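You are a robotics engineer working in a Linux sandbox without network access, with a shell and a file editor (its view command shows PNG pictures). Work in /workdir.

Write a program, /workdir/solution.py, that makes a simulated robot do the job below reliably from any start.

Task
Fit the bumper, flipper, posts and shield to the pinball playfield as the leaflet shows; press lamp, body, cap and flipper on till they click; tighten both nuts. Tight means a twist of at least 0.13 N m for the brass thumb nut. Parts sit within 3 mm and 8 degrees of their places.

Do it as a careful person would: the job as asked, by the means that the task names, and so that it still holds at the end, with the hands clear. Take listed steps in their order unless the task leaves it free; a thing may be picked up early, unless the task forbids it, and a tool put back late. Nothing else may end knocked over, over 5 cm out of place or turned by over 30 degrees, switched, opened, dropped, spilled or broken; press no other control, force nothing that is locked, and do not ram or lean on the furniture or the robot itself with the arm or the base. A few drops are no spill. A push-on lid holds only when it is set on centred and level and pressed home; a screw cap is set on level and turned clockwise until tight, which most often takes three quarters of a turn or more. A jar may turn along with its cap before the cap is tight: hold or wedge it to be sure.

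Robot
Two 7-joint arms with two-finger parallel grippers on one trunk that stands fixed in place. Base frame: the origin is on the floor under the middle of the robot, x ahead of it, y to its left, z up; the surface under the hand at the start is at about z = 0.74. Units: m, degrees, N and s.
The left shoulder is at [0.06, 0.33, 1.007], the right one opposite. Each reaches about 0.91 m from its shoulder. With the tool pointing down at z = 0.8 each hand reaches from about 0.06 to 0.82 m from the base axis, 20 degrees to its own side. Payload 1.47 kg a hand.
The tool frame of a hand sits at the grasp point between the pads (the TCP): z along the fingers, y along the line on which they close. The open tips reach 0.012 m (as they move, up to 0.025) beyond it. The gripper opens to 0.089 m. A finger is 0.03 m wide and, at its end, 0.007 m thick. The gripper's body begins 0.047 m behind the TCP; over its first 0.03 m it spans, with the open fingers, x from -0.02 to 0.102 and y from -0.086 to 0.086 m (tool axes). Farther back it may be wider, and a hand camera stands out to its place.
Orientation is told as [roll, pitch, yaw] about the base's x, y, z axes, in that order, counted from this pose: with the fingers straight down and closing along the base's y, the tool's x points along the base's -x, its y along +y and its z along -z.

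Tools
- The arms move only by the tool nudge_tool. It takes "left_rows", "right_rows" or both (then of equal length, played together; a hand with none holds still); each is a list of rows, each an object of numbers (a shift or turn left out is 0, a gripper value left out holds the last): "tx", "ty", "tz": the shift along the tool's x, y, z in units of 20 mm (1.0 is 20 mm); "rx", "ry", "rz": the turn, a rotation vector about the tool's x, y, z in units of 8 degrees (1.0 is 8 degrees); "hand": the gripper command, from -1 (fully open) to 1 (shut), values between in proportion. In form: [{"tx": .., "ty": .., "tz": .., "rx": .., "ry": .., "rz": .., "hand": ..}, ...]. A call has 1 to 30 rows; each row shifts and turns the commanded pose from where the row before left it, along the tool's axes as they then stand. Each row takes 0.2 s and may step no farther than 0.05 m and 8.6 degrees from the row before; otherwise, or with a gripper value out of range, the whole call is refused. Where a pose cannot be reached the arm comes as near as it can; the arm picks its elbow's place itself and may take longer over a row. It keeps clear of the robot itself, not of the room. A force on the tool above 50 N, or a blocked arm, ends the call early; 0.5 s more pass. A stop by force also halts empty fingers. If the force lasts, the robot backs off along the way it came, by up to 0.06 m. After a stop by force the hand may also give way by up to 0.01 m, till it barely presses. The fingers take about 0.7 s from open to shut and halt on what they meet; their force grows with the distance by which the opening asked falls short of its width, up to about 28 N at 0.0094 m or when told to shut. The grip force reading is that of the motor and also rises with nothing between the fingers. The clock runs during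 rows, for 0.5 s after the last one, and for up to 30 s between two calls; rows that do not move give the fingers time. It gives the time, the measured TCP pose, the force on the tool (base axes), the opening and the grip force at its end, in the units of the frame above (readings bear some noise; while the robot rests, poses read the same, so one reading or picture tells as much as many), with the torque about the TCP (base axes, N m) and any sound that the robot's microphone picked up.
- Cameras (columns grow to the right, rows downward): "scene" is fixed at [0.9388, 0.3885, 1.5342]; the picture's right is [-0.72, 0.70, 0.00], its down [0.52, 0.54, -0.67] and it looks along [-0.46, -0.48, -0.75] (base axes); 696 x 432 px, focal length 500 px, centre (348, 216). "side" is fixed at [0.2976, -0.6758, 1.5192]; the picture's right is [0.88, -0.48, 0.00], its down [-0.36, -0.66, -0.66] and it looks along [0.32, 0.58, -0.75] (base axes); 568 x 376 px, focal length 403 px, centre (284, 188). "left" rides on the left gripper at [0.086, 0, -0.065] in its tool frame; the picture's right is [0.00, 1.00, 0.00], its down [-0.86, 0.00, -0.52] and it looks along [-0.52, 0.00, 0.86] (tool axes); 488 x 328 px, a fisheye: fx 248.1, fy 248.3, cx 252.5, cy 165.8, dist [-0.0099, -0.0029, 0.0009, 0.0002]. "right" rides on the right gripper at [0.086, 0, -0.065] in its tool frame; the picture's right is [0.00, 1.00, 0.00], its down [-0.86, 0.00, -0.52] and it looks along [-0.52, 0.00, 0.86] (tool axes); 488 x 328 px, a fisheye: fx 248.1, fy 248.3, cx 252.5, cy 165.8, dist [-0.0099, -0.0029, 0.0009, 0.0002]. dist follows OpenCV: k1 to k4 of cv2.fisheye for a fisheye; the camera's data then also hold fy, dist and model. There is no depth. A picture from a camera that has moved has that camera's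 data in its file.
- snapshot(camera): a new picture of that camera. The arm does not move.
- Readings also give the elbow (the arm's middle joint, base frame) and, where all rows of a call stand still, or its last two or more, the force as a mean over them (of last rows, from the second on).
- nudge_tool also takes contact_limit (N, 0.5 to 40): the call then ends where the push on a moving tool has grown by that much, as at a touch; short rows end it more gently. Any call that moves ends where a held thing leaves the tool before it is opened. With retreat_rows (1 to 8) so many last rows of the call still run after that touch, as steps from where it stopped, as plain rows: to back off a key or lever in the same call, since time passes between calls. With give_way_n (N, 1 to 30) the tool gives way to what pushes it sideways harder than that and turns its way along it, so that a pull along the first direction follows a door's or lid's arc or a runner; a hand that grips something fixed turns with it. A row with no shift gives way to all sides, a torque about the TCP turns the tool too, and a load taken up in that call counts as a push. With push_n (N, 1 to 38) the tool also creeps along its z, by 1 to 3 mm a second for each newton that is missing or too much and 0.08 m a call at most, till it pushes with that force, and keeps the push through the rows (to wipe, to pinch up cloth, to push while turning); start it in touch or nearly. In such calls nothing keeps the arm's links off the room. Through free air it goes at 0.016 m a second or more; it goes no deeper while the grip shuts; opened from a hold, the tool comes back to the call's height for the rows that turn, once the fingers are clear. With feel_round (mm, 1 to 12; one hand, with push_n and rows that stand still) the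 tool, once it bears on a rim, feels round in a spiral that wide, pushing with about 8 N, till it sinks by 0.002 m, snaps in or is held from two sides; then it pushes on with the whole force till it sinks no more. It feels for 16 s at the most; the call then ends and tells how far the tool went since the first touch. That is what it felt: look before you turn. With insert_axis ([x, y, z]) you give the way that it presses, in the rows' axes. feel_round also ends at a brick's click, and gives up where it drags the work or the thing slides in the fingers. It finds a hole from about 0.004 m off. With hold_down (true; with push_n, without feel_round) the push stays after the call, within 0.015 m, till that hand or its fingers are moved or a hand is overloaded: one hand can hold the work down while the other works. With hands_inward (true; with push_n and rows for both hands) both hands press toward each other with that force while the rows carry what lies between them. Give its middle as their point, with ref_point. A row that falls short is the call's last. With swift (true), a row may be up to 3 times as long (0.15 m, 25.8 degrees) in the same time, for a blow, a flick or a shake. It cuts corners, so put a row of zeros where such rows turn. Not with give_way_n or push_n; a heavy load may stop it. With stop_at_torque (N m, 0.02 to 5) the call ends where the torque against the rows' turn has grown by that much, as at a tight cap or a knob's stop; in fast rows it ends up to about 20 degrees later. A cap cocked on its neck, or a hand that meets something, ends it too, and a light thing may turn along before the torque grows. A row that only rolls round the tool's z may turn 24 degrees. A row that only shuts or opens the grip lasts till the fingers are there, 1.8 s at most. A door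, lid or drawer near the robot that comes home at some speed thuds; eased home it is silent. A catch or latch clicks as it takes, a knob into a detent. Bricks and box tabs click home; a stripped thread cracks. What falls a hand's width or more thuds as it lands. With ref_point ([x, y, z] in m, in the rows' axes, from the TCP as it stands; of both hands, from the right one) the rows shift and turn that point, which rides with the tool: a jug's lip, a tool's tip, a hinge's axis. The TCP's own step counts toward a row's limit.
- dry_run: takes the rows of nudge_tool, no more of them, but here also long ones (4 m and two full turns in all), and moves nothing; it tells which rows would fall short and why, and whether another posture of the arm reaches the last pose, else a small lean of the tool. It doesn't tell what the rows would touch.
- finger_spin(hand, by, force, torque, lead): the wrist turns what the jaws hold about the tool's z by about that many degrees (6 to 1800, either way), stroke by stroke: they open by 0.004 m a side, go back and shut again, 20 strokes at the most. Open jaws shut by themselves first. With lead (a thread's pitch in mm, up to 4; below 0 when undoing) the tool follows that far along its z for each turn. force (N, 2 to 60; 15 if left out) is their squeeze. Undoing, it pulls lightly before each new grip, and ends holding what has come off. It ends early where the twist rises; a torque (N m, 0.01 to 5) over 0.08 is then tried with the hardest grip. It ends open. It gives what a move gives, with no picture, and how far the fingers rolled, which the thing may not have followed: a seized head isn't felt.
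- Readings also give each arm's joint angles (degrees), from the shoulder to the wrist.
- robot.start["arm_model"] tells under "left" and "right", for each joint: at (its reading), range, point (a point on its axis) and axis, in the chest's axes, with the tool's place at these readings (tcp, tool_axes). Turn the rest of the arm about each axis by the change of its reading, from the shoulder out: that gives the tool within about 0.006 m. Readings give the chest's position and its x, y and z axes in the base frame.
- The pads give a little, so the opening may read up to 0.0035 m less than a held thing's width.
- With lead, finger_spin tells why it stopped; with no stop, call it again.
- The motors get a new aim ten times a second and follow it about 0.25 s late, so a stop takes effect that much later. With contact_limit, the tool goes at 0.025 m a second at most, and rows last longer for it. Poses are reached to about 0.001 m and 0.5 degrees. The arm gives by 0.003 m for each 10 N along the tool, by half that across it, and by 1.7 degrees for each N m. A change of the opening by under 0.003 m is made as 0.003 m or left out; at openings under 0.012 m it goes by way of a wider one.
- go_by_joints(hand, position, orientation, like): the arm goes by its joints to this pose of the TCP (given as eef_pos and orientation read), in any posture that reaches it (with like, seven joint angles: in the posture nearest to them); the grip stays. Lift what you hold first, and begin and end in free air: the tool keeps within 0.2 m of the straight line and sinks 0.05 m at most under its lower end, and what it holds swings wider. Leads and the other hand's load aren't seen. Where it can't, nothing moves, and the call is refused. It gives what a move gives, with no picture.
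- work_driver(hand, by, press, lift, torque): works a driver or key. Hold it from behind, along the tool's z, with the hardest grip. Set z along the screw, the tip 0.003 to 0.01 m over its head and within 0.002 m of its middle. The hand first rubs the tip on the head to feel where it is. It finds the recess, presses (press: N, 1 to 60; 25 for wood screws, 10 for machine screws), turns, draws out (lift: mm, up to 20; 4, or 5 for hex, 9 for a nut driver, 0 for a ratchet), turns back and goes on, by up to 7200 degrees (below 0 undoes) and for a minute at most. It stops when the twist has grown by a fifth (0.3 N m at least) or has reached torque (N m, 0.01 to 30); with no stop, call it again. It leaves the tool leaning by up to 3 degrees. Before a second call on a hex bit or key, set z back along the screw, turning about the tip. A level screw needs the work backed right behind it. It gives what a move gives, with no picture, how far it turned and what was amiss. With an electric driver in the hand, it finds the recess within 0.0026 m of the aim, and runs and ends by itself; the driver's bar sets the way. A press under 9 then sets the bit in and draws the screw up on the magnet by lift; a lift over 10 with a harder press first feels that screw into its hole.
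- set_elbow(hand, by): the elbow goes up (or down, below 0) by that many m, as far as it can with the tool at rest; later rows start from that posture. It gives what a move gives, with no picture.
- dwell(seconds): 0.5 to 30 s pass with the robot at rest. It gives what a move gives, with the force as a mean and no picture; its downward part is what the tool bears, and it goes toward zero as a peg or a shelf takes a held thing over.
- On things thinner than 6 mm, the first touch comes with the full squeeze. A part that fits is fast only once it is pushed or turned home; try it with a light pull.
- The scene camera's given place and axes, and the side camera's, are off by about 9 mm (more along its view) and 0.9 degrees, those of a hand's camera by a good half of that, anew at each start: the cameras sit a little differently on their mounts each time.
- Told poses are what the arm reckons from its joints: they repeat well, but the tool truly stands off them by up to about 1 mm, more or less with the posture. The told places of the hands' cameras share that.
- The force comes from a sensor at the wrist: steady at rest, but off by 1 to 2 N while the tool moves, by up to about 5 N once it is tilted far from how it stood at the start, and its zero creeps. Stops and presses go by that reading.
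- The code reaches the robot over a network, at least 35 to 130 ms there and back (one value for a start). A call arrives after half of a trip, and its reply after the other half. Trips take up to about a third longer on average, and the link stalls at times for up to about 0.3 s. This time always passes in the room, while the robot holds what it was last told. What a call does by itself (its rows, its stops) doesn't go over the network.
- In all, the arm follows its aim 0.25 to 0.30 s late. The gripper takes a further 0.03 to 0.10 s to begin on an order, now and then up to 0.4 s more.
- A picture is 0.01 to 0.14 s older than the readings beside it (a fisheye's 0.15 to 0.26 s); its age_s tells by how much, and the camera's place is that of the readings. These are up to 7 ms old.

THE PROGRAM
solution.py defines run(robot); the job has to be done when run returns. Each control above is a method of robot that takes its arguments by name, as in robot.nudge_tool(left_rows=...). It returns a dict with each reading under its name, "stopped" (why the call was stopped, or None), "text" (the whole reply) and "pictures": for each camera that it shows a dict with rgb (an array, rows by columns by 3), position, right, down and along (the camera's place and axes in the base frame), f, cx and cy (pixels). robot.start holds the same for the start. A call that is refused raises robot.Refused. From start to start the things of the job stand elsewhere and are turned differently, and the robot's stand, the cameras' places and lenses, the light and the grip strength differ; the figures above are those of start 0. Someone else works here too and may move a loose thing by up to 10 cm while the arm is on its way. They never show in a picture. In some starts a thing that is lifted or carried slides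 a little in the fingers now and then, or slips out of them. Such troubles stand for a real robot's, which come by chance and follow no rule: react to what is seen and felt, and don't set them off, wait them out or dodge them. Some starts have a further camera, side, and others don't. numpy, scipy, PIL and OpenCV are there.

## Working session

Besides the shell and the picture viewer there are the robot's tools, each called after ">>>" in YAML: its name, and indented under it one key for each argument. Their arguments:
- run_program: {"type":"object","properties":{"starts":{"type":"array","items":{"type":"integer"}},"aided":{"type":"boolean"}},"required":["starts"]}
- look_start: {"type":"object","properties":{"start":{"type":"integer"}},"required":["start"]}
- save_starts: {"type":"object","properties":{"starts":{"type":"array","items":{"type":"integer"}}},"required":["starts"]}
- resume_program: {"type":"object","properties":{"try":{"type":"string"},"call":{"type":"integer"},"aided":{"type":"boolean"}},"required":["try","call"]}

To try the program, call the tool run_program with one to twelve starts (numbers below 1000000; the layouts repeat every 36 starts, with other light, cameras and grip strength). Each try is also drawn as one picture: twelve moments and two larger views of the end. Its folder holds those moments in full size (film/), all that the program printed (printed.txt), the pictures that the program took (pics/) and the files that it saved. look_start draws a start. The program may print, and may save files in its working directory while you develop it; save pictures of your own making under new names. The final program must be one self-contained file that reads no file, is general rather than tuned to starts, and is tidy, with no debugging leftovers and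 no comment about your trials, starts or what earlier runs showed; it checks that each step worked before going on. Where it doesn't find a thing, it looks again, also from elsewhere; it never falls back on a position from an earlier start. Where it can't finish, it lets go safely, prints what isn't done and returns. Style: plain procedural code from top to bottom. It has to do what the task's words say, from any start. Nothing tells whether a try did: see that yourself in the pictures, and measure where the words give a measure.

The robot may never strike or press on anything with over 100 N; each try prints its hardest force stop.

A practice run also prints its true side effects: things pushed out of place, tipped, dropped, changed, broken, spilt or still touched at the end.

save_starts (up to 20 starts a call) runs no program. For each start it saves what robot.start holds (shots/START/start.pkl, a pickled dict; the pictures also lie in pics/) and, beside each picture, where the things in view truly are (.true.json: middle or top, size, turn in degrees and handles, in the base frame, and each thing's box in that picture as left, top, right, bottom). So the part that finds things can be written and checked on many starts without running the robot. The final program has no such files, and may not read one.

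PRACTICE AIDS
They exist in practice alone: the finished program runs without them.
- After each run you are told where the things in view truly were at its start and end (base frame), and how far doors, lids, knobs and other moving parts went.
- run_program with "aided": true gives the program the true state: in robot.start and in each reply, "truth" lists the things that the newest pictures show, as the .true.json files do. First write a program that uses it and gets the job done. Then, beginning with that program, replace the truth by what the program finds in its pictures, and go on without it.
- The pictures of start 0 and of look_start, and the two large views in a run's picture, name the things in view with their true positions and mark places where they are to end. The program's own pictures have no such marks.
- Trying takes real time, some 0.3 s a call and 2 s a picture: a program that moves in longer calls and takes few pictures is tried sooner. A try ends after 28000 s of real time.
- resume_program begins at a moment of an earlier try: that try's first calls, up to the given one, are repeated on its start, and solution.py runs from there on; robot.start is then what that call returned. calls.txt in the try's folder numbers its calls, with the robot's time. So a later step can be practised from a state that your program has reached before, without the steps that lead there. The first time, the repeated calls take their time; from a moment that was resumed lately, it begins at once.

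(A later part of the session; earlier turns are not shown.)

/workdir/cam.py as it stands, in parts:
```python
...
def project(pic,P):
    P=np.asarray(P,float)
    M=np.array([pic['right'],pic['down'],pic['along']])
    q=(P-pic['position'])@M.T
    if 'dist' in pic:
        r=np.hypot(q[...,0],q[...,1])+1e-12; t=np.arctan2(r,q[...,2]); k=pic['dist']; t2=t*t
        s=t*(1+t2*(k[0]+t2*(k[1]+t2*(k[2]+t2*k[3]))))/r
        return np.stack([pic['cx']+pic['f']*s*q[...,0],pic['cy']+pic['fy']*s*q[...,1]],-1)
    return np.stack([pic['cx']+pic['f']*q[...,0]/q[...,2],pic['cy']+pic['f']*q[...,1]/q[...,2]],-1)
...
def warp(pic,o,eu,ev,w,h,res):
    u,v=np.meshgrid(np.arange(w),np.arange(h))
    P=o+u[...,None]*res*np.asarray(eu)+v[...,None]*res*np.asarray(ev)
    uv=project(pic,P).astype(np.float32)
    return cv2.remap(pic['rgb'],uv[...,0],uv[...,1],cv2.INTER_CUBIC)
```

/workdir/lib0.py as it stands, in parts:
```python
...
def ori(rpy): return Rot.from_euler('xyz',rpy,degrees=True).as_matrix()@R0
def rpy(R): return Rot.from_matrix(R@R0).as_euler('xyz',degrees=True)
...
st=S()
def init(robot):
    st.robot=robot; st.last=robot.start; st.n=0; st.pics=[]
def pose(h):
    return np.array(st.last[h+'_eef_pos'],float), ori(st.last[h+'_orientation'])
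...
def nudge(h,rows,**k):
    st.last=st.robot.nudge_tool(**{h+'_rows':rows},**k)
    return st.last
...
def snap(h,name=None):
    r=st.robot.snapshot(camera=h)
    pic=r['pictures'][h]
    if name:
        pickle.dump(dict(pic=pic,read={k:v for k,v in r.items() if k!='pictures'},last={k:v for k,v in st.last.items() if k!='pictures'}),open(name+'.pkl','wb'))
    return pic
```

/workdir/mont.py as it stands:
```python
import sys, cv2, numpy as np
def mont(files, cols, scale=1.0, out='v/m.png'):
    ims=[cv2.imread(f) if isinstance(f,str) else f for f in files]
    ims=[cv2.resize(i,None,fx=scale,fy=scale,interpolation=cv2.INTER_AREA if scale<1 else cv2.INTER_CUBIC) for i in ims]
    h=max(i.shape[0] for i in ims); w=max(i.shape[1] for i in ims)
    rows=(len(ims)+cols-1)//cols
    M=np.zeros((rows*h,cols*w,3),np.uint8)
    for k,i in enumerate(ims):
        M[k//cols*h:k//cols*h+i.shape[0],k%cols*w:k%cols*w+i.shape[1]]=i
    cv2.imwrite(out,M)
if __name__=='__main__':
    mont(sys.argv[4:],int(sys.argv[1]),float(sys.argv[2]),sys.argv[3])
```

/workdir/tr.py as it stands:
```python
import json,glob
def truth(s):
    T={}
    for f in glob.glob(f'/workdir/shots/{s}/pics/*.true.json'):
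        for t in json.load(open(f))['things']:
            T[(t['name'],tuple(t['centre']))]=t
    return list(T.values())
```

View /workdir/v/m.png

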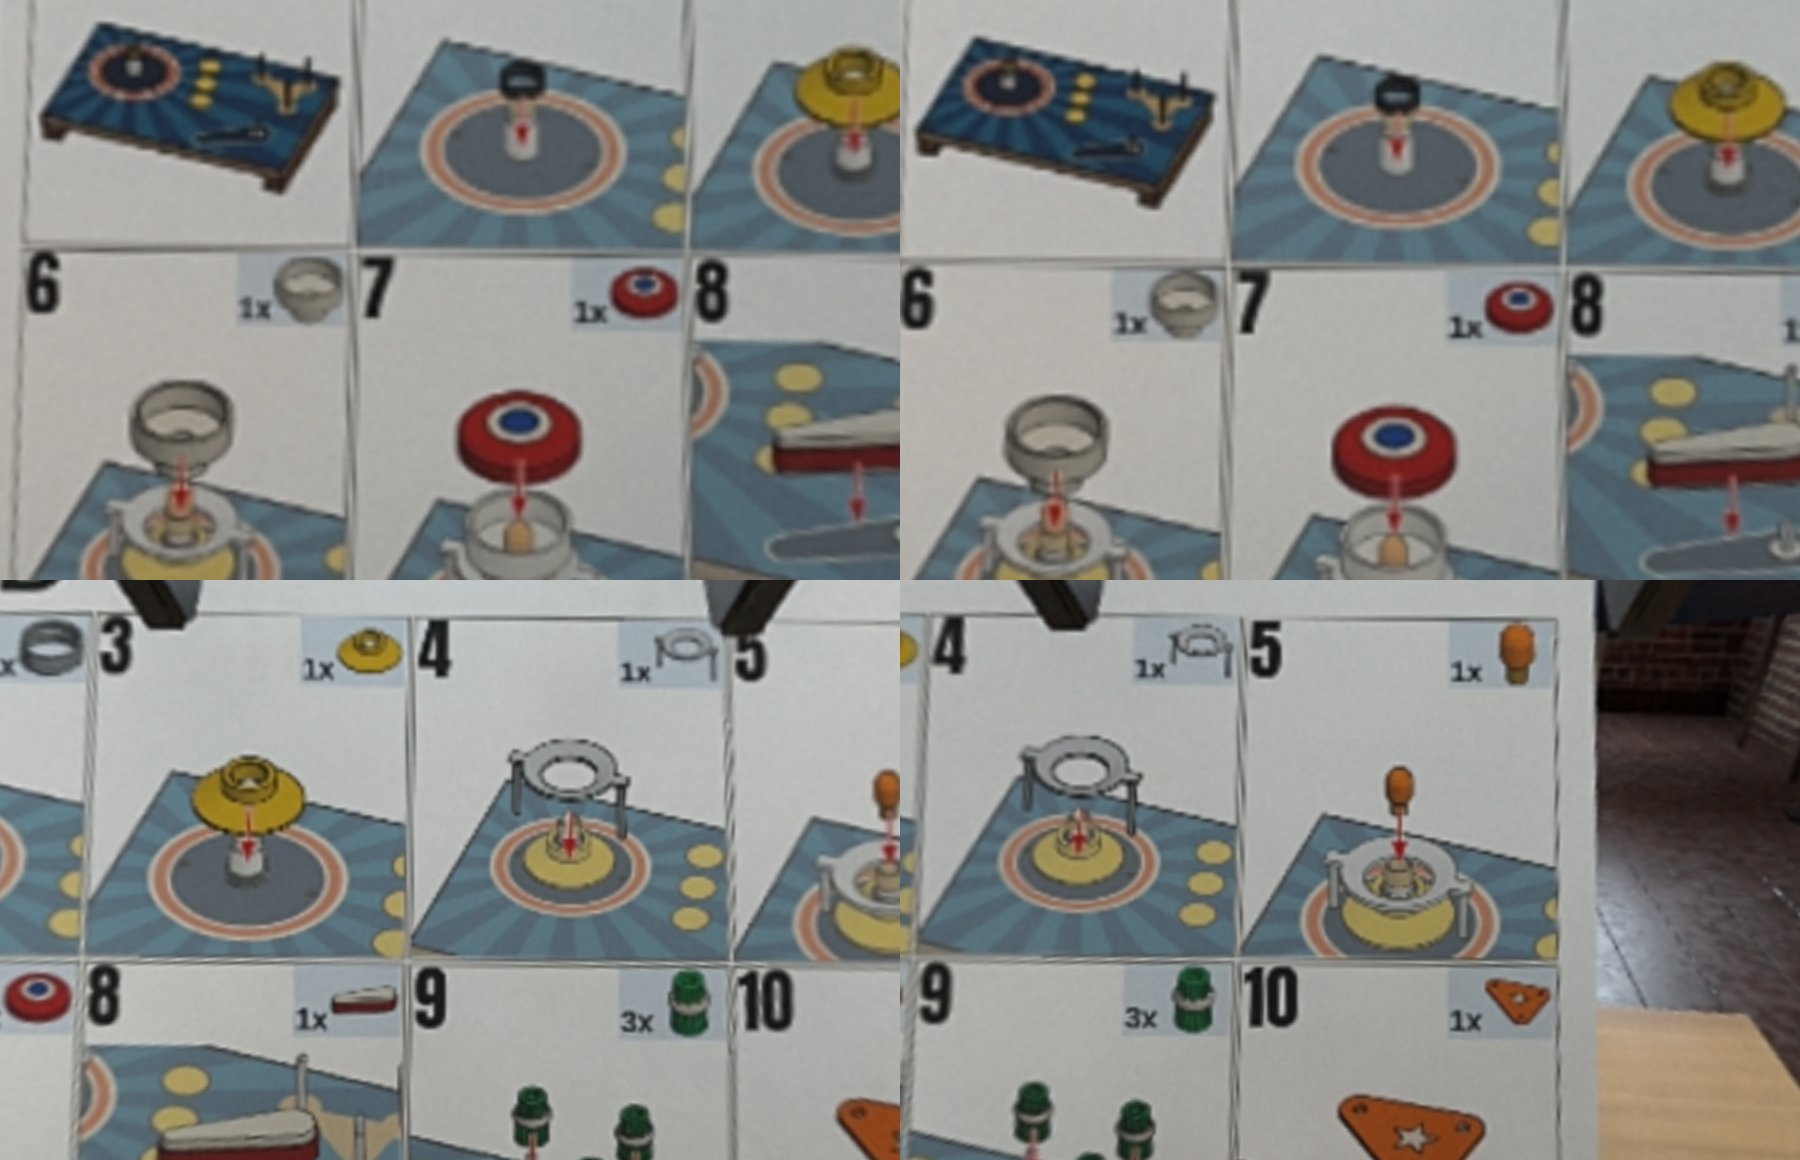

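View /workdir/v/m2.png

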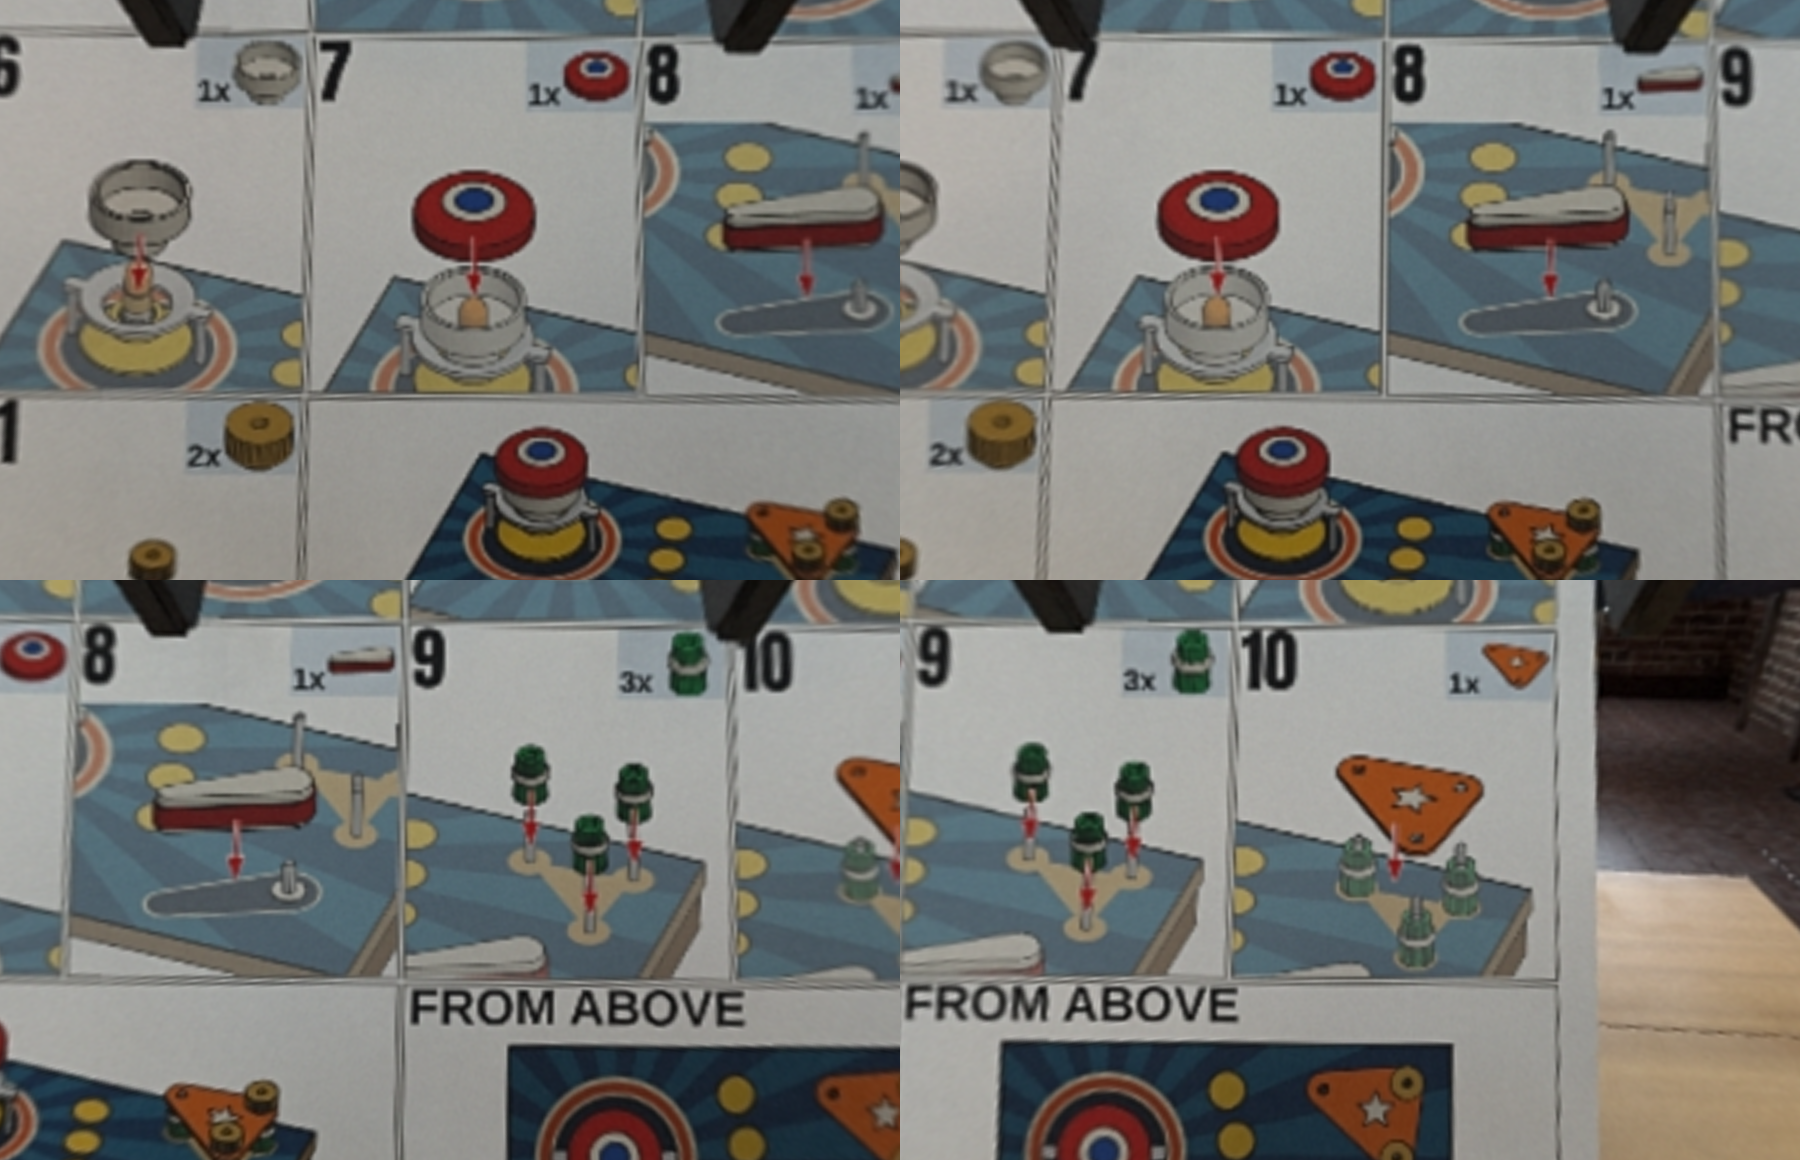

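View /workdir/v/m3.png

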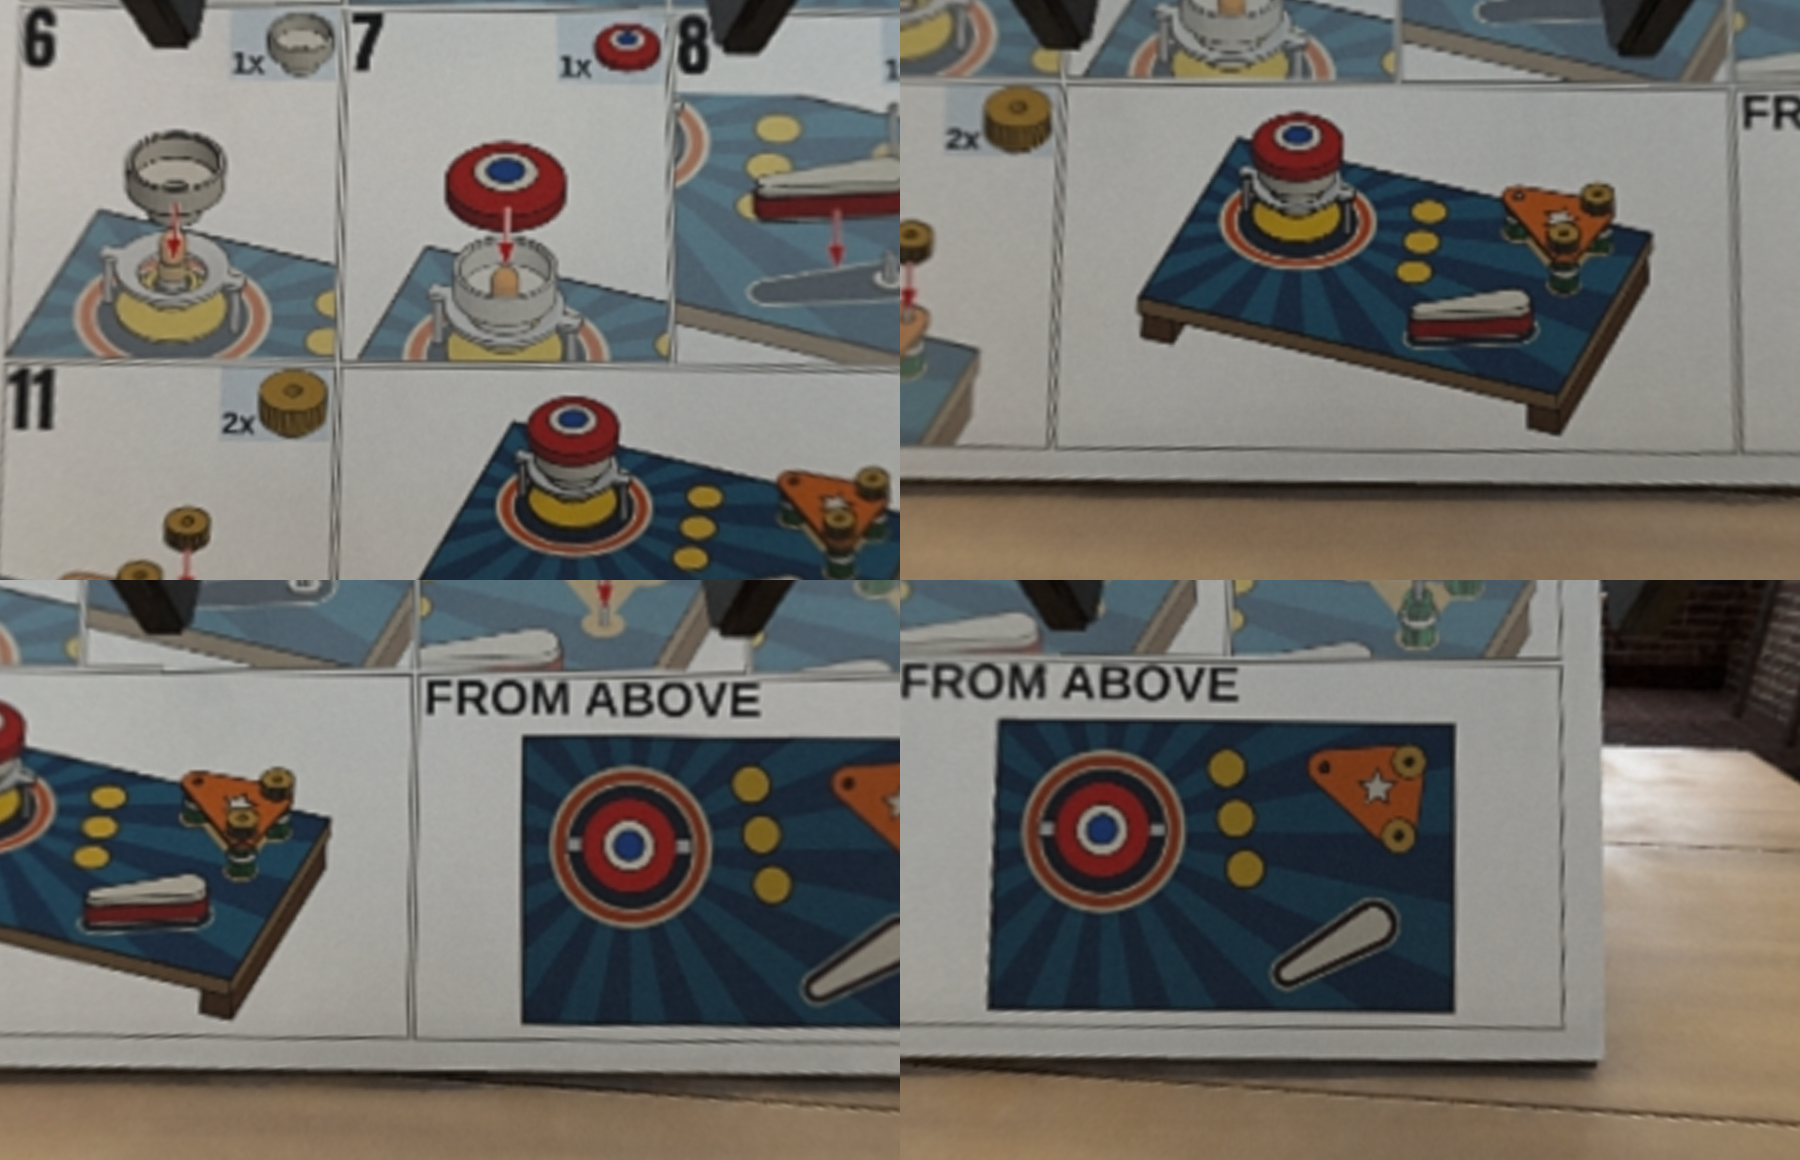

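```bash
cd /workdir; cat > t2.py <<'E'
from cam import *
from tr import *
import pickle
from mont import mont
ims=[]
for s in range(36):
    d=pickle.load(open(f'shots/{s}/start.pkl','rb'))
    t=[t for t in truth(s) if 'playfield' in t['name']][0]
    c=np.array(t['centre']);c[2]=0.772
    a=np.radians(t['yaw']); ex=np.array([np.cos(a),np.sin(a),0]); ey=np.array([-np.sin(a),np.cos(a),0])
    pic=min([d['pictures'][h] for h in('left','right')],key=lambda p:np.linalg.norm(p['position']-c))
    im=warp(pic,c-0.15*ex+0.1*ey,ex,-ey,300,200,0.001)[...,::-1].copy()
    cv2.putText(im,str(s),(3,15),0,.5,(255,255,255))
    ims.append(im)
mont(ims,6,1,'v/m.png')
E
python3 t2.py
```

```text
(no output)
```

View /workdir/v/m.png

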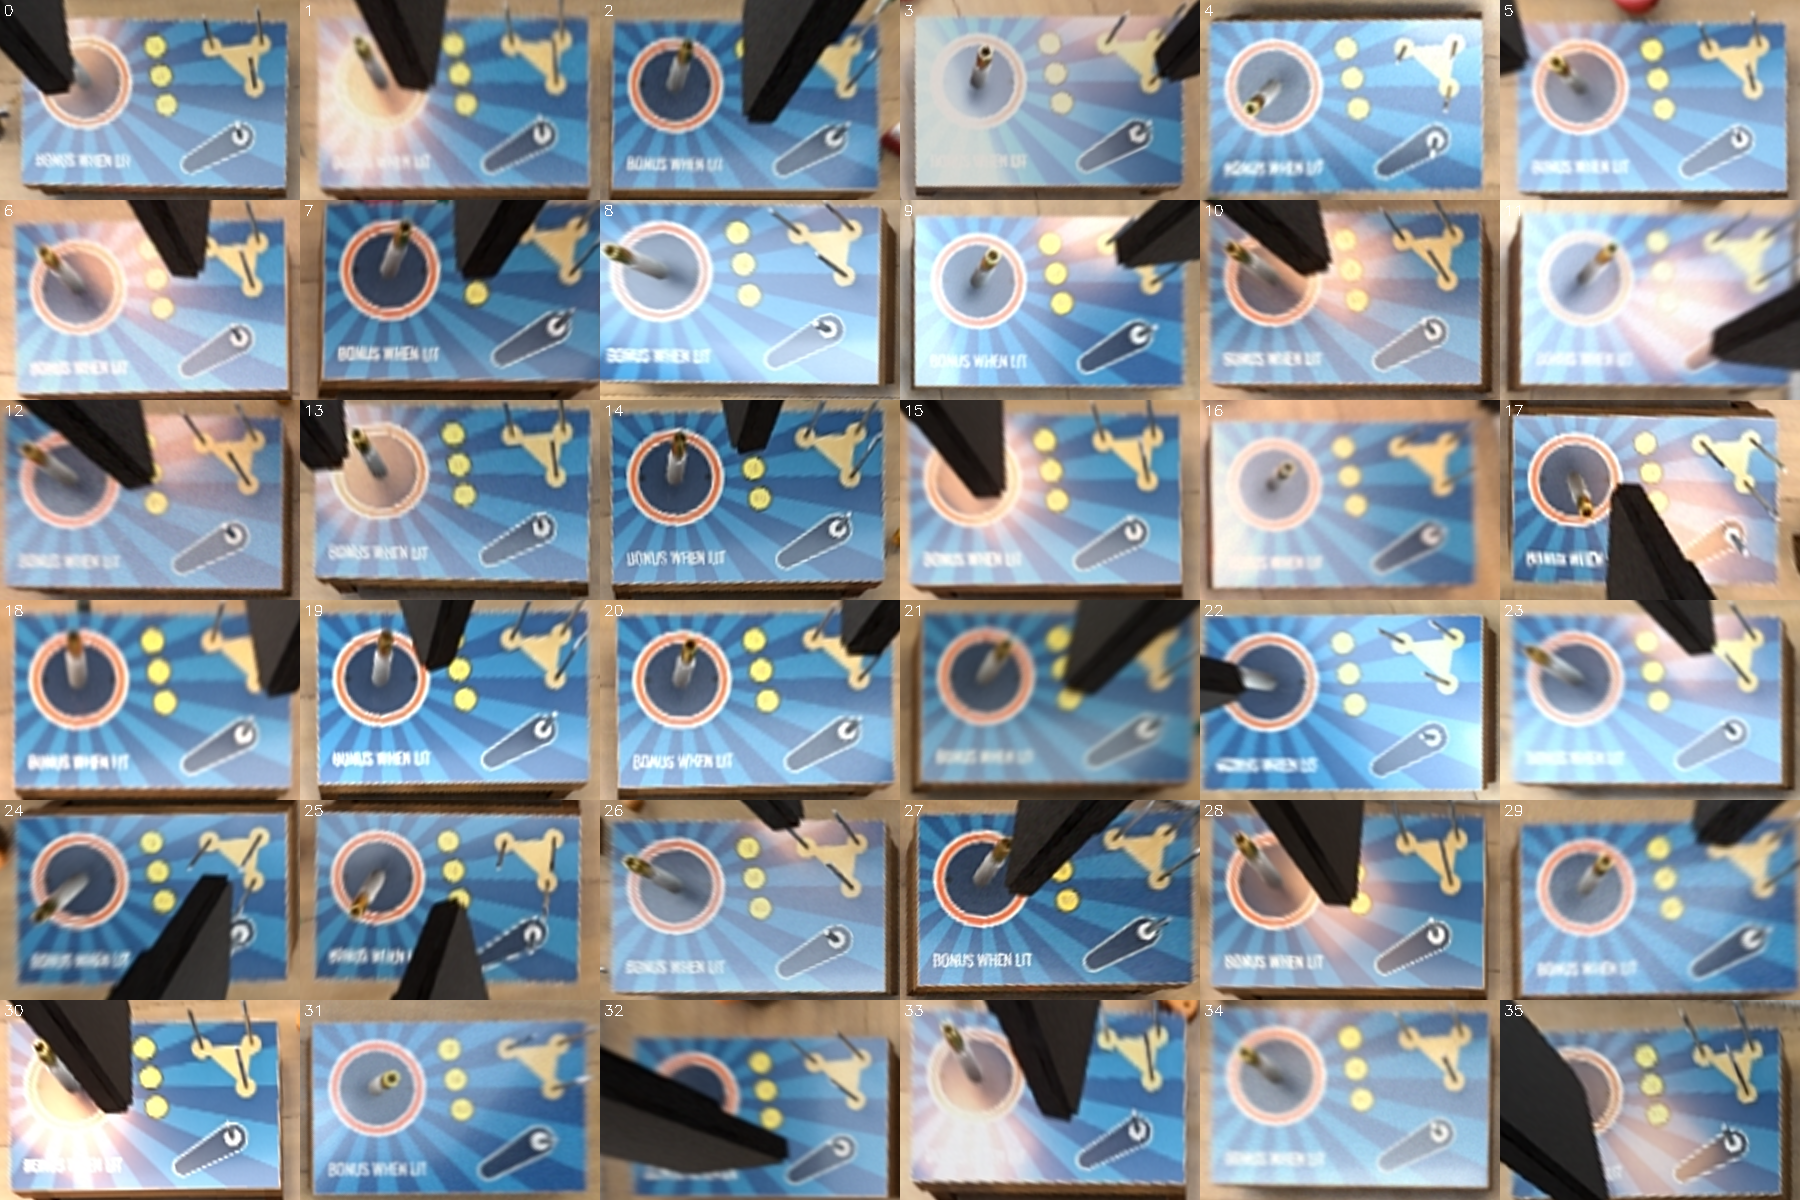

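```bash
cd /workdir; cat > kin.py <<'E'
import numpy as np
from scipy.spatial.transform import Rotation as Rot
def fk(m,q):
    """q (N,7) degrees -> tcp, R, points, axes"""
    q=np.atleast_2d(q); n=len(q)
    R=np.tile(np.eye(3),(n,1,1)); t=np.tile(m['chest'],(n,1)).astype(float)
    P=[];A=[]
    for i in range(7):
        a=m['axis'][i]; p=m['point'][i]
        P.append(R@p+t); A.append(R@a)
        Ri=Rot.from_rotvec(np.radians(q[:,i]-m['at'][i])[:,None]*a).as_matrix()
        t=t+np.einsum('nij,nj->ni',R,p-Ri@p); R=R@Ri
    return R@m['tcp']+t, R@m['tool'], np.stack(P,1), np.stack(A,1)
def model(start,h):
    m={k:np.array(v,float) for k,v in start['arm_model'][h].items()}
    m['axis']/=np.linalg.norm(m['axis'],axis=1,keepdims=True)
    m['tool']=Rot.from_matrix(m['tool_axes'].T).as_matrix(); m['chest']=np.array(start['chest position']); m['s']=1 if h=='right' else -1
    return m
def ik(m,p,R,q0=None,iters=60):
    p=np.atleast_2d(p); R=np.reshape(R,(-1,3,3)); n=len(p); s=m['s']
    if q0 is None:
        d=p-0.2*R[:,:,2]-m['point'][0]-m['chest']
        head=np.degrees(np.arctan2(d[:,1],d[:,0]))
        q=np.tile([0,15,0,115,0,90,0.],(n,1)); q[:,0]=s*head
        _,R1,_,_=fk(m,q)
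        rel=np.einsum('nji,njk->nik',R1,R)
        q[:,6]=s*np.degrees(np.arctan2(rel[:,1,0]-rel[:,0,1],rel[:,0,0]+rel[:,1,1]))
    else: q=np.array(np.broadcast_to(q0,(n,7)),float)
    W=np.array([1,1,.5,1,1,1,1.])
    for it in range(iters):
        t,Rq,P,A=fk(m,q)
        e=np.c_[p-t,0.2*Rot.from_matrix(R@Rq.transpose(0,2,1)).as_rotvec()]
        J=np.concatenate([np.cross(A,t[:,None]-P),0.2*A],2).transpose(0,2,1)*W
        dq=W*np.einsum('nji,nj->ni',J,np.linalg.solve(J@J.transpose(0,2,1)+1e-4*np.eye(6),e[...,None])[...,0])
        dq=np.degrees(dq); dq*=np.minimum(1,15/(np.abs(dq).max(1,keepdims=True)+1e-9))
        q=q+dq; q[:,6]=(q[:,6]+180)%360-180
        q=np.clip(q,m['range'][:,0]+2,m['range'][:,1]-2)
    return q,np.linalg.norm(e,axis=1)
E
cat > t3.py <<'E'
from kin import *
from lib0 import ori
from tr import *
import pickle
d=pickle.load(open('shots/0/start.pkl','rb'))
np.set_printoptions(precision=3,suppress=True,linewidth=200)
m=model(d,'right'); ml=model(d,'left')
print(fk(m,[119.6, -25.0, -97.2, 115.6, -48.1, 44.7, -133.1])[0])
print(fk(m,np.zeros(7))); print(fk(ml,np.zeros(7)))
for y in (0,90,-90,180): print(y,ik(m,[0.6,-0.1,0.85],ori([0,0,y])),ik(ml,[0.6,0.1,0.85],ori([0,0,y])))
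for x in (0.76,0.77,0.78,0.79): print(x,ik(m,[x,-0.33,0.8],ori([0,0,90]),iters=200))
for s in range(36):
    t=[t for t in truth(s) if 'playfield' in t['name']][0]
    c=np.array(t['centre'][:2]);a=np.radians(t['yaw']); R=np.array([[np.cos(a),-np.sin(a)],[np.sin(a),np.cos(a)]])
    out=[]
    for n,l in dict(stem=(-.07,.02),flip=(.09,-.035),A=(.055,.06),B=(.107,.064),C=(.10,.018)).items():
        p=c+R@l; out.append('%s %.2f/%.2f'%(n,np.hypot(p[0]-.06,p[1]-.33),np.hypot(p[0]-.06,p[1]+.33)))
    far=[(t['name'].split()[-1],round(min(np.hypot(t['centre'][0]-.06,t['centre'][1]-y) for y in(.33,-.33)),2)) for t in truth(s)]
    print(s,*out,[f'{n} {v}' for n,v in far if v>0.71 and n not in('rest','block','leaflet')])
E
python3 t3.py
```

```text
[[ 0.62  -0.199  0.98 ]]
(array([[-0.041, -0.33 ,  1.889]]), array([[[-1., -0., -0.],
        [ 0., -1., -0.],
        [-0., -0.,  1.]]]), array([[[ 0.06 , -0.33 ,  1.007],
        [ 0.06 , -0.33 ,  1.007],
        [ 0.06 , -0.33 ,  1.3  ],
        [ 0.113, -0.33 ,  1.3  ],
        [ 0.035, -0.33 ,  1.642],
        [ 0.035, -0.33 ,  1.642],
        [-0.041, -0.33 ,  1.739]]]), array([[[ 0.,  0.,  1.],
        [-0.,  1.,  0.],
        [ 0.,  0.,  1.],
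        [ 0.,  1.,  0.],
        [-0., -0.,  1.],
        [ 0.,  1.,  0.],
        [-0., -0.,  1.]]]))
(array([[-0.041,  0.33 ,  1.889]]), array([[[-1., -0.,  0.],
        [ 0., -1.,  0.],
        [ 0.,  0.,  1.]]]), array([[[ 0.06 ,  0.33 ,  1.007],
        [ 0.06 ,  0.33 ,  1.007],
        [ 0.06 ,  0.33 ,  1.3  ],
        [ 0.113,  0.33 ,  1.3  ],
        [ 0.035,  0.33 ,  1.643],
        [ 0.035,  0.33 ,  1.643],
        [-0.041,  0.33 ,  1.74 ]]]), array([[[ 0.,  0., -1.],
        [ 0.,  1.,  0.],
        [ 0.,  0., -1.],
        [ 0.,  1., -0.],
        [ 0., -0., -1.],
        [ 0.,  1., -0.],
        [-0., -0., -1.]]]))
0 (array([[  23.07 ,   29.24 ,    0.   ,   97.056,    0.007,   53.713, -156.936]]), array([0.])) (array([[  23.07 ,   29.245,   -0.   ,   97.041,   -0.001,   53.714, -156.931]]), array([0.]))
90 (array([[ 23.073,  29.23 ,   0.   ,  97.071,   0.007,  53.707, 113.067]]), array([0.])) (array([[ 23.067,  29.243,  -0.001,  97.044,  -0.001,  53.713, -66.933]]), array([0.]))
-90 (array([[ 23.066,  29.234,  -0.   ,  97.066,   0.008,  53.709, -66.941]]), array([0.])) (array([[ 23.071,  29.24 ,  -0.   ,  97.049,  -0.001,  53.711, 113.071]]), array([0.]))
180 (array([[23.069, 29.224, -0.   , 97.081,  0.008, 53.704, 23.062]]), array([0.])) (array([[23.068, 29.238, -0.001, 97.052, -0.001, 53.71 , 23.068]]), array([0.]))
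0.76 (array([[-0.002, 59.284, -0.   , 54.1  ,  0.011, 66.624, 89.991]]), array([0.]))
0.77 (array([[-0.002, 63.41 , -0.   , 46.616,  0.012, 69.982, 89.991]]), array([0.]))
0.78 (array([[-0.002, 69.608, -0.001, 35.291,  0.013, 75.11 , 89.991]]), array([0.]))
0.79 (array([[ 0.042, 74.013, -0.183, 27.373,  0.193, 77.956, 89.95 ]]), array([0.004]))
0 stem 0.68/0.67 flip 0.71/0.54 A 0.77/0.64 B 0.80/0.62 C 0.76/0.58 []
1 stem 0.66/0.79 flip 0.70/0.67 A 0.76/0.77 B 0.79/0.76 C 0.75/0.72 ['shield 0.77', 'bat 0.74', 'nut 0.83']
2 stem 0.69/0.73 flip 0.73/0.61 A 0.78/0.71 B 0.82/0.70 C 0.77/0.66 ['post 0.78']
3 stem 0.39/0.72 flip 0.55/0.74 A 0.52/0.80 B 0.57/0.83 C 0.56/0.79 []
4 stem 0.52/0.64 flip 0.50/0.78 A 0.42/0.68 B 0.40/0.72 C 0.45/0.75 ['post 0.73', 'shield 0.78', 'lamp 0.72']
5 stem 0.67/0.65 flip 0.69/0.51 A 0.76/0.61 B 0.79/0.59 C 0.74/0.55 ['cap 0.72']
6 stem 0.65/0.67 flip 0.72/0.57 A 0.76/0.67 B 0.80/0.66 C 0.76/0.62 ['post 0.77', 'lamp 0.75', 'nut 0.75']
7 stem 0.72/0.71 flip 0.76/0.60 A 0.81/0.70 B 0.85/0.69 C 0.81/0.64 ['post 0.77', 'cap 0.82', 'nut 0.75']
8 stem 0.72/0.65 flip 0.74/0.52 A 0.80/0.62 B 0.83/0.60 C 0.79/0.56 ['ring 0.87', 'lamp 0.72']
9 stem 0.58/0.67 flip 0.75/0.76 A 0.69/0.79 B 0.74/0.83 C 0.75/0.80 ['shield 0.74']
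10 stem 0.64/0.77 flip 0.62/0.61 A 0.70/0.70 B 0.72/0.67 C 0.67/0.64 []
11 stem 0.52/0.66 flip 0.69/0.77 A 0.62/0.79 B 0.67/0.83 C 0.68/0.80 ['post 0.77', 'post 0.87', 'nut 0.75']
12 stem 0.70/0.71 flip 0.71/0.57 A 0.78/0.67 B 0.81/0.65 C 0.76/0.61 ['lamp 0.79', 'bat 0.79']
13 stem 0.72/0.73 flip 0.74/0.60 A 0.80/0.70 B 0.83/0.69 C 0.79/0.65 ['lamp 0.8', 'nut 0.77']
14 stem 0.71/0.67 flip 0.74/0.54 A 0.80/0.64 B 0.83/0.62 C 0.79/0.58 ['ring 0.74']
15 stem 0.65/0.72 flip 0.68/0.59 A 0.74/0.69 B 0.77/0.67 C 0.73/0.63 ['post 0.74', 'nut 0.84']
16 stem 0.56/0.65 flip 0.73/0.75 A 0.66/0.77 B 0.71/0.81 C 0.72/0.78 ['ring 0.72', 'shield 0.78', 'bat 0.8']
17 stem 0.69/0.62 flip 0.65/0.74 A 0.59/0.65 B 0.56/0.67 C 0.60/0.71 ['lamp 0.73']
18 stem 0.66/0.78 flip 0.64/0.63 A 0.72/0.72 B 0.74/0.70 C 0.70/0.66 ['post 0.76', 'lamp 0.82', 'nut 0.73']
19 stem 0.66/0.68 flip 0.66/0.53 A 0.73/0.62 B 0.75/0.60 C 0.71/0.56 ['lamp 0.81']
20 stem 0.66/0.71 flip 0.70/0.59 A 0.76/0.69 B 0.79/0.68 C 0.75/0.64 ['spring 0.81', 'post 0.77', 'nut 0.85']
21 stem 0.61/0.80 flip 0.65/0.68 A 0.71/0.78 B 0.74/0.77 C 0.70/0.73 ['nut 0.77', 'nut 0.73']
22 stem 0.67/0.66 flip 0.50/0.62 A 0.55/0.56 B 0.51/0.53 C 0.50/0.57 ['ring 0.75']
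23 stem 0.73/0.66 flip 0.77/0.55 A 0.83/0.65 B 0.86/0.64 C 0.82/0.59 ['ring 0.79', 'post 0.72']
24 stem 0.69/0.67 flip 0.67/0.80 A 0.60/0.70 B 0.57/0.73 C 0.62/0.77 ['post 0.75', 'nut 0.82']
25 stem 0.78/0.59 flip 0.77/0.72 A 0.69/0.63 B 0.67/0.66 C 0.72/0.69 ['ring 0.72']
26 stem 0.74/0.72 flip 0.76/0.59 A 0.82/0.69 B 0.85/0.68 C 0.81/0.64 ['lamp 0.83']
27 stem 0.70/0.63 flip 0.78/0.55 A 0.82/0.65 B 0.86/0.65 C 0.82/0.60 ['post 0.72']
28 stem 0.73/0.76 flip 0.78/0.66 A 0.83/0.76 B 0.87/0.75 C 0.83/0.71 ['piece 0.72', 'post 0.87']
29 stem 0.52/0.79 flip 0.54/0.65 A 0.61/0.75 B 0.64/0.73 C 0.59/0.69 ['post 0.84', 'nut 0.76']
30 stem 0.64/0.75 flip 0.66/0.61 A 0.72/0.71 B 0.75/0.69 C 0.71/0.65 []
31 stem 0.45/0.89 flip 0.50/0.80 A 0.55/0.90 B 0.58/0.90 C 0.54/0.85 ['nut 0.74']
32 stem 0.74/0.70 flip 0.57/0.61 A 0.65/0.58 B 0.60/0.53 C 0.59/0.57 ['post 0.76', 'body 0.87']
33 stem 0.66/0.83 flip 0.69/0.71 A 0.75/0.81 B 0.78/0.80 C 0.74/0.76 ['spring 0.75', 'shield 0.85', 'lamp 0.77', 'nut 0.79']
34 stem 0.55/0.82 flip 0.57/0.68 A 0.64/0.78 B 0.66/0.76 C 0.62/0.72 ['post 0.73', 'shield 0.77']
35 stem 0.76/0.79 flip 0.76/0.65 A 0.83/0.75 B 0.85/0.72 C 0.81/0.69 ['piece 0.73']
```

```bash
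cd /workdir; cat >> lib0.py <<'E'
import kin
np.set_printoptions(precision=4,suppress=True,linewidth=200)
def goj(h,p,R,like=None):
    m=kin.model(st.robot.start,h) if not hasattr(st,'start0') else kin.model(st.start0,h)
    q,e=kin.ik(m,p,R,like); q=q[0]
    t0=st.last['clock']
    try:
        st.last=r=st.robot.go_by_joints(hand=h,position=[float(x) for x in p],orientation=[float(x) for x in rpy(R)],like=[float(x) for x in q])
    except st.robot.Refused as ex:
        print('REFUSED',h,p,q,e,ex); return None
    a,Q=pose(h)
    print('goj',h,np.round(p,3),'ike %.4f'%e[0],'err',np.round((a-p)*1000,1),np.round(np.degrees(Rot.from_matrix(Q@R.T).as_rotvec()),1),'q',np.round(q),'dq',np.round(np.array(r[h+'_joint angles'])-q,1),'dt %.1f'%(r['clock']-t0),r['stopped'])
    return r
def dwell(s=0.5):
    st.last=st.robot.dwell(seconds=s); return st.last
def tool(yaw,tilt=0,roll=0):
    "yaw: heading of the camera side; tilt: camera side up"
    return Rot.from_euler('z',yaw,degrees=True).as_matrix()@Rot.from_euler('y',-tilt,degrees=True).as_matrix()@Rot.from_euler('x',roll,degrees=True).as_matrix()@np.diag([1.,-1,-1])
def aim(target,yaw,tilt,dist,roll=0,off=10):
    "tcp pose such that target is seen off degrees above the optical axis at dist"
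    R=tool(yaw,tilt,roll); a=np.radians(31.2-off)
    return np.array(target)-R@(np.array([0.086,0,-0.065])+dist*np.array([-np.sin(a),0,np.cos(a)])),R
E
cat > solution.py <<'E'
import sys,os,time
sys.path.insert(0,'/workdir')
from lib0 import *
def run(robot):
    init(robot)
    c=np.array([0.619,-0.082,0.772])
    goj('left',np.array([0.35,0.45,1.05]),tool(60))
    k=0
    for yaw,tilt,dist,dx,dy in [(20,20,0.25,0,0),(20,20,0.2,0,0),(80,20,0.2,0,0),(140,0,0.2,0,0),(180,0,0.2,0,0),(-40,20,0.2,0,0),(-90,10,0.2,0,0),(20,35,0.15,0,0.07),(20,35,0.15,0,-0.07),(20,35,0.13,0.04,-0.08),(20,35,0.13,-0.04,-0.08),(20,35,0.13,0.02,0.07),(20,35,0.13,-0.04,0.07),(20,35,0.13,0.0,0.0)]:
        p,R=aim(c+[dx,dy,0],yaw,tilt,dist)
        if p[2]<0.84: p[2]=0.84
        t=time.time()
        r=goj('right',p,R)
        if k==0: print(r['text'])
        t1=time.time()
        dwell(); a,Q=pose('right'); print('  settled',np.round((a-p)*1000,1),np.round(np.degrees(Rot.from_matrix(Q@R.T).as_rotvec()),1),st.last['right_force'],st.last['right_ft_torque'])
        t2=time.time()
        snap('right','a%d'%k);k+=1
        print('  real',t1-t,t2-t1,time.time()-t2)
    for i in range(4):
        r=nudge('right',[dict(tx=0.01)]); print(r['right_eef_pos'],r['right_orientation'],r['right_joint angles'])
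    for i in range(4):
        r=nudge('right',[dict(tx=0)]*3); print(r['right_eef_pos'],r['right_orientation'],r['right_joint angles'])
    for i in range(4):
        r=nudge('right',[dict(tz=-1)]); print(r['right_eef_pos'],r['right_orientation'],r['right_joint angles'])
    for i,hv in enumerate([-1,-0.5,0,0.5,0.7,0.9,1]):
        r=nudge('right',[dict(hand=hv)]); print(hv,r['right_opening'],r['right_finger_force'],r['clock']); dwell(); print(st.last['right_opening']); snap('right','g%d'%i)
E
cat > /workdir/last.sh <<'E'
ls -d /workdir/runs/* | sort | tail -${1:-1}
E
chmod +x last.sh
```

```text
(no output)
```

>>> run_program:
  starts: [0]

```text
start 0: the program ran to its end; ended at 76 s after 76 calls; force stops 0; side effects: none; picture: runs/005_start0/film.png
truly, at the start (base frame, m): pinball playfield piece middle [0.619, -0.082, 0.775], turned -98.0 degrees; skirt spring middle [0.458, 0.057, 0.744], turned 70.0 degrees; yellow bumper skirt middle [0.518, 0.284, 0.748], turned 152.0 degrees; kicker ring middle [0.656, 0.109, 0.753], turned -97.0 degrees; green star post middle [0.446, -0.198, 0.752], turned -137.0 degrees; green star post middle [0.635, -0.406, 0.752], turned 50.0 degrees; green star post middle [0.497, -0.276, 0.752], turned -151.0 degrees; orange slingshot shield middle [0.592, -0.301, 0.759], turned -91.0 degrees; orange bumper lamp middle [0.59, 0.273, 0.746], turned -146.0 degrees; white bumper body middle [0.511, 0.175, 0.755], turned 91.0 degrees; red bumper cap middle [0.483, -0.049, 0.75], turned 17.0 degrees; flipper bat middle [0.424, -0.303, 0.751], turned -8.0 degrees; brass thumb nut middle [0.721, -0.299, 0.746], turned -143.0 degrees; brass thumb nut middle [0.512, -0.453, 0.746], turned -28.0 degrees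; round oak rest middle [0.598, -0.308, 0.749], turned -91.0 degrees
truly, at the end (base frame, m): pinball playfield piece middle [0.619, -0.082, 0.775], turned -98.0 degrees; skirt spring middle [0.458, 0.057, 0.744], turned 70.0 degrees; yellow bumper skirt middle [0.518, 0.284, 0.748], turned 152.0 degrees; kicker ring middle [0.656, 0.109, 0.753], turned -97.0 degrees; green star post middle [0.446, -0.198, 0.752], turned -137.0 degrees; green star post middle [0.635, -0.406, 0.752], turned 50.0 degrees; green star post middle [0.497, -0.276, 0.752], turned -151.0 degrees; orange slingshot shield middle [0.592, -0.301, 0.759], turned -91.0 degrees; orange bumper lamp middle [0.59, 0.273, 0.746], turned -146.0 degrees; white bumper body middle [0.511, 0.175, 0.755], turned 91.0 degrees; red bumper cap middle [0.483, -0.049, 0.75], turned 17.0 degrees; flipper bat middle [0.424, -0.303, 0.751], turned -8.0 degrees; brass thumb nut middle [0.721, -0.299, 0.746], turned -143.0 degrees; brass thumb nut middle [0.512, -0.453, 0.746], turned -28.0 degrees; round oak rest middle [0.598, -0.308, 0.749], turned -91.0 degrees; pinball leaflet middle [0.888, -0.144, 0.873], turned -94.0 degrees
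 0.0000 err [-0.2  0.2  0.4] [-0.1 -0.2  0.2] q [  7.   7.   8. 153.  -9. -14.   4.] dq [-0.6 -0.1  1.   0.2  1.7 -0.3 -1.5] dt 1.6 None
  settled [-0.1 -0.1  0. ] [-0.1 -0.2  0.1] [0.5, -0.3, -0.5] [0.03, 0.03, 0.02]
  real 2.2363579273223877 1.2380433082580566 0.8640279769897461
goj right [ 0.579 -0.034  0.84 ] ike 0.0000 err [ 0.7 -0.2  0. ] [0.1 0.1 0. ] q [ 41.  23. -17. 125. -40.  -3.  49.] dq [-0.6  0.   0.8  0.   1.3  0.1 -1.3] dt 1.7 None
  settled [ 0.5 -0.2  0. ] [0.2 0.2 0.1] [0.6, -0.3, -0.5] [0.03, 0.04, 0.05]
  real 2.0224123001098633 1.5297901630401611 0.8760170936584473
goj right [ 0.519 -0.034  0.84 ] ike 0.0000 err [0.2 0.1 0.3] [0.2 0.1 0.1] q [ 41.  16. -15. 130. -77.   0.  85.] dq [-0.3 -0.   0.2  0.1  0.6 -0.2 -0.5] dt 1.7 None
  settled [ 0.   0.1 -0.1] [0.2 0.2 0.1] [0.5, -0.3, -0.6] [0.04, 0.02, 0.02]
  real 2.174452543258667 1.1196131706237793 0.8816249370574951
goj right [ 0.559 -0.104  0.84 ] ike 0.0000 err [ 0.1 -0.1  0.2] [0.3 0.  0.2] q [ 40.  16. -20. 138. -23. -10.  27.] dq [-1.9 -0.2  2.8  0.4  5.  -0.2 -4.8] dt 2.1 None
  settled [ 0.2 -0.3 -0.1] [ 0.3 -0.   0.2] [0.6, -0.3, -0.6] [0.05, 0.03, 0.03]
  real 3.1215338706970215 1.734670877456665 0.865645170211792
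[0.5589, -0.1041, 0.8399] [-0.3, 35.1, -160.0] [38.9, 15.9, -17.5, 138.9, -17.8, -9.7, 22.0]
[0.5589, -0.1041, 0.8399] [-0.3, 35.1, -160.0] [38.9, 15.9, -17.5, 138.9, -17.8, -9.7, 22.0]
[0.5589, -0.1041, 0.8399] [-0.3, 35.1, -160.0] [38.9, 15.9, -17.5, 138.9, -17.8, -9.7, 22.0]
[0.5596, -0.1034, 0.8399] [-0.3, 35.1, -160.0] [38.8, 16.1, -17.3, 138.7, -17.8, -9.6, 22.1]
[0.5595, -0.1035, 0.8399] [-0.3, 35.1, -160.0] [38.8, 16.1, -17.3, 138.7, -17.8, -9.6, 22.1]
[0.5595, -0.1034, 0.8399] [-0.3, 35.1, -160.0] [38.8, 16.1, -17.3, 138.7, -17.8, -9.6, 22.1]
[0.5595, -0.1035, 0.8399] [-0.3, 35.1, -160.0] [38.8, 16.1, -17.3, 138.7, -17.8, -9.6, 22.1]
[0.5595, -0.1034, 0.8399] [-0.3, 35.1, -160.0] [38.8, 16.1, -17.3, 138.7, -17.8, -9.6, 22.1]
[0.5479, -0.1077, 0.8566] [-0.3, 35.1, -160.0] [41.7, 11.6, -20.1, 141.3, -17.8, -7.7, 21.7]
[0.5375, -0.1116, 0.8725] [-0.3, 35.0, -160.1] [46.6, 7.3, -24.9, 143.3, -18.8, -5.3, 22.1]
[0.5266, -0.1153, 0.8897] [-0.3, 35.1, -160.0] [52.7, 2.6, -32.0, 144.7, -26.7, -2.3, 28.0]
[0.5164, -0.1192, 0.9054] [-0.3, 35.1, -160.0] [52.7, -2.3, -32.7, 145.8, -34.4, 1.3, 33.7]
-1 0.0889 0.1 62.6
0.0889
-0.5 0.067 0.1 64.9
0.067
0 0.0439 0.0 67.0
0.0439
0.5 0.022 0.0 69.2
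0.022
0.7 0.013 0.0 71.3
0.013
0.9 0.004 0.1 73.4
0.004
1 0.0 22.5 75.3
0.0
```

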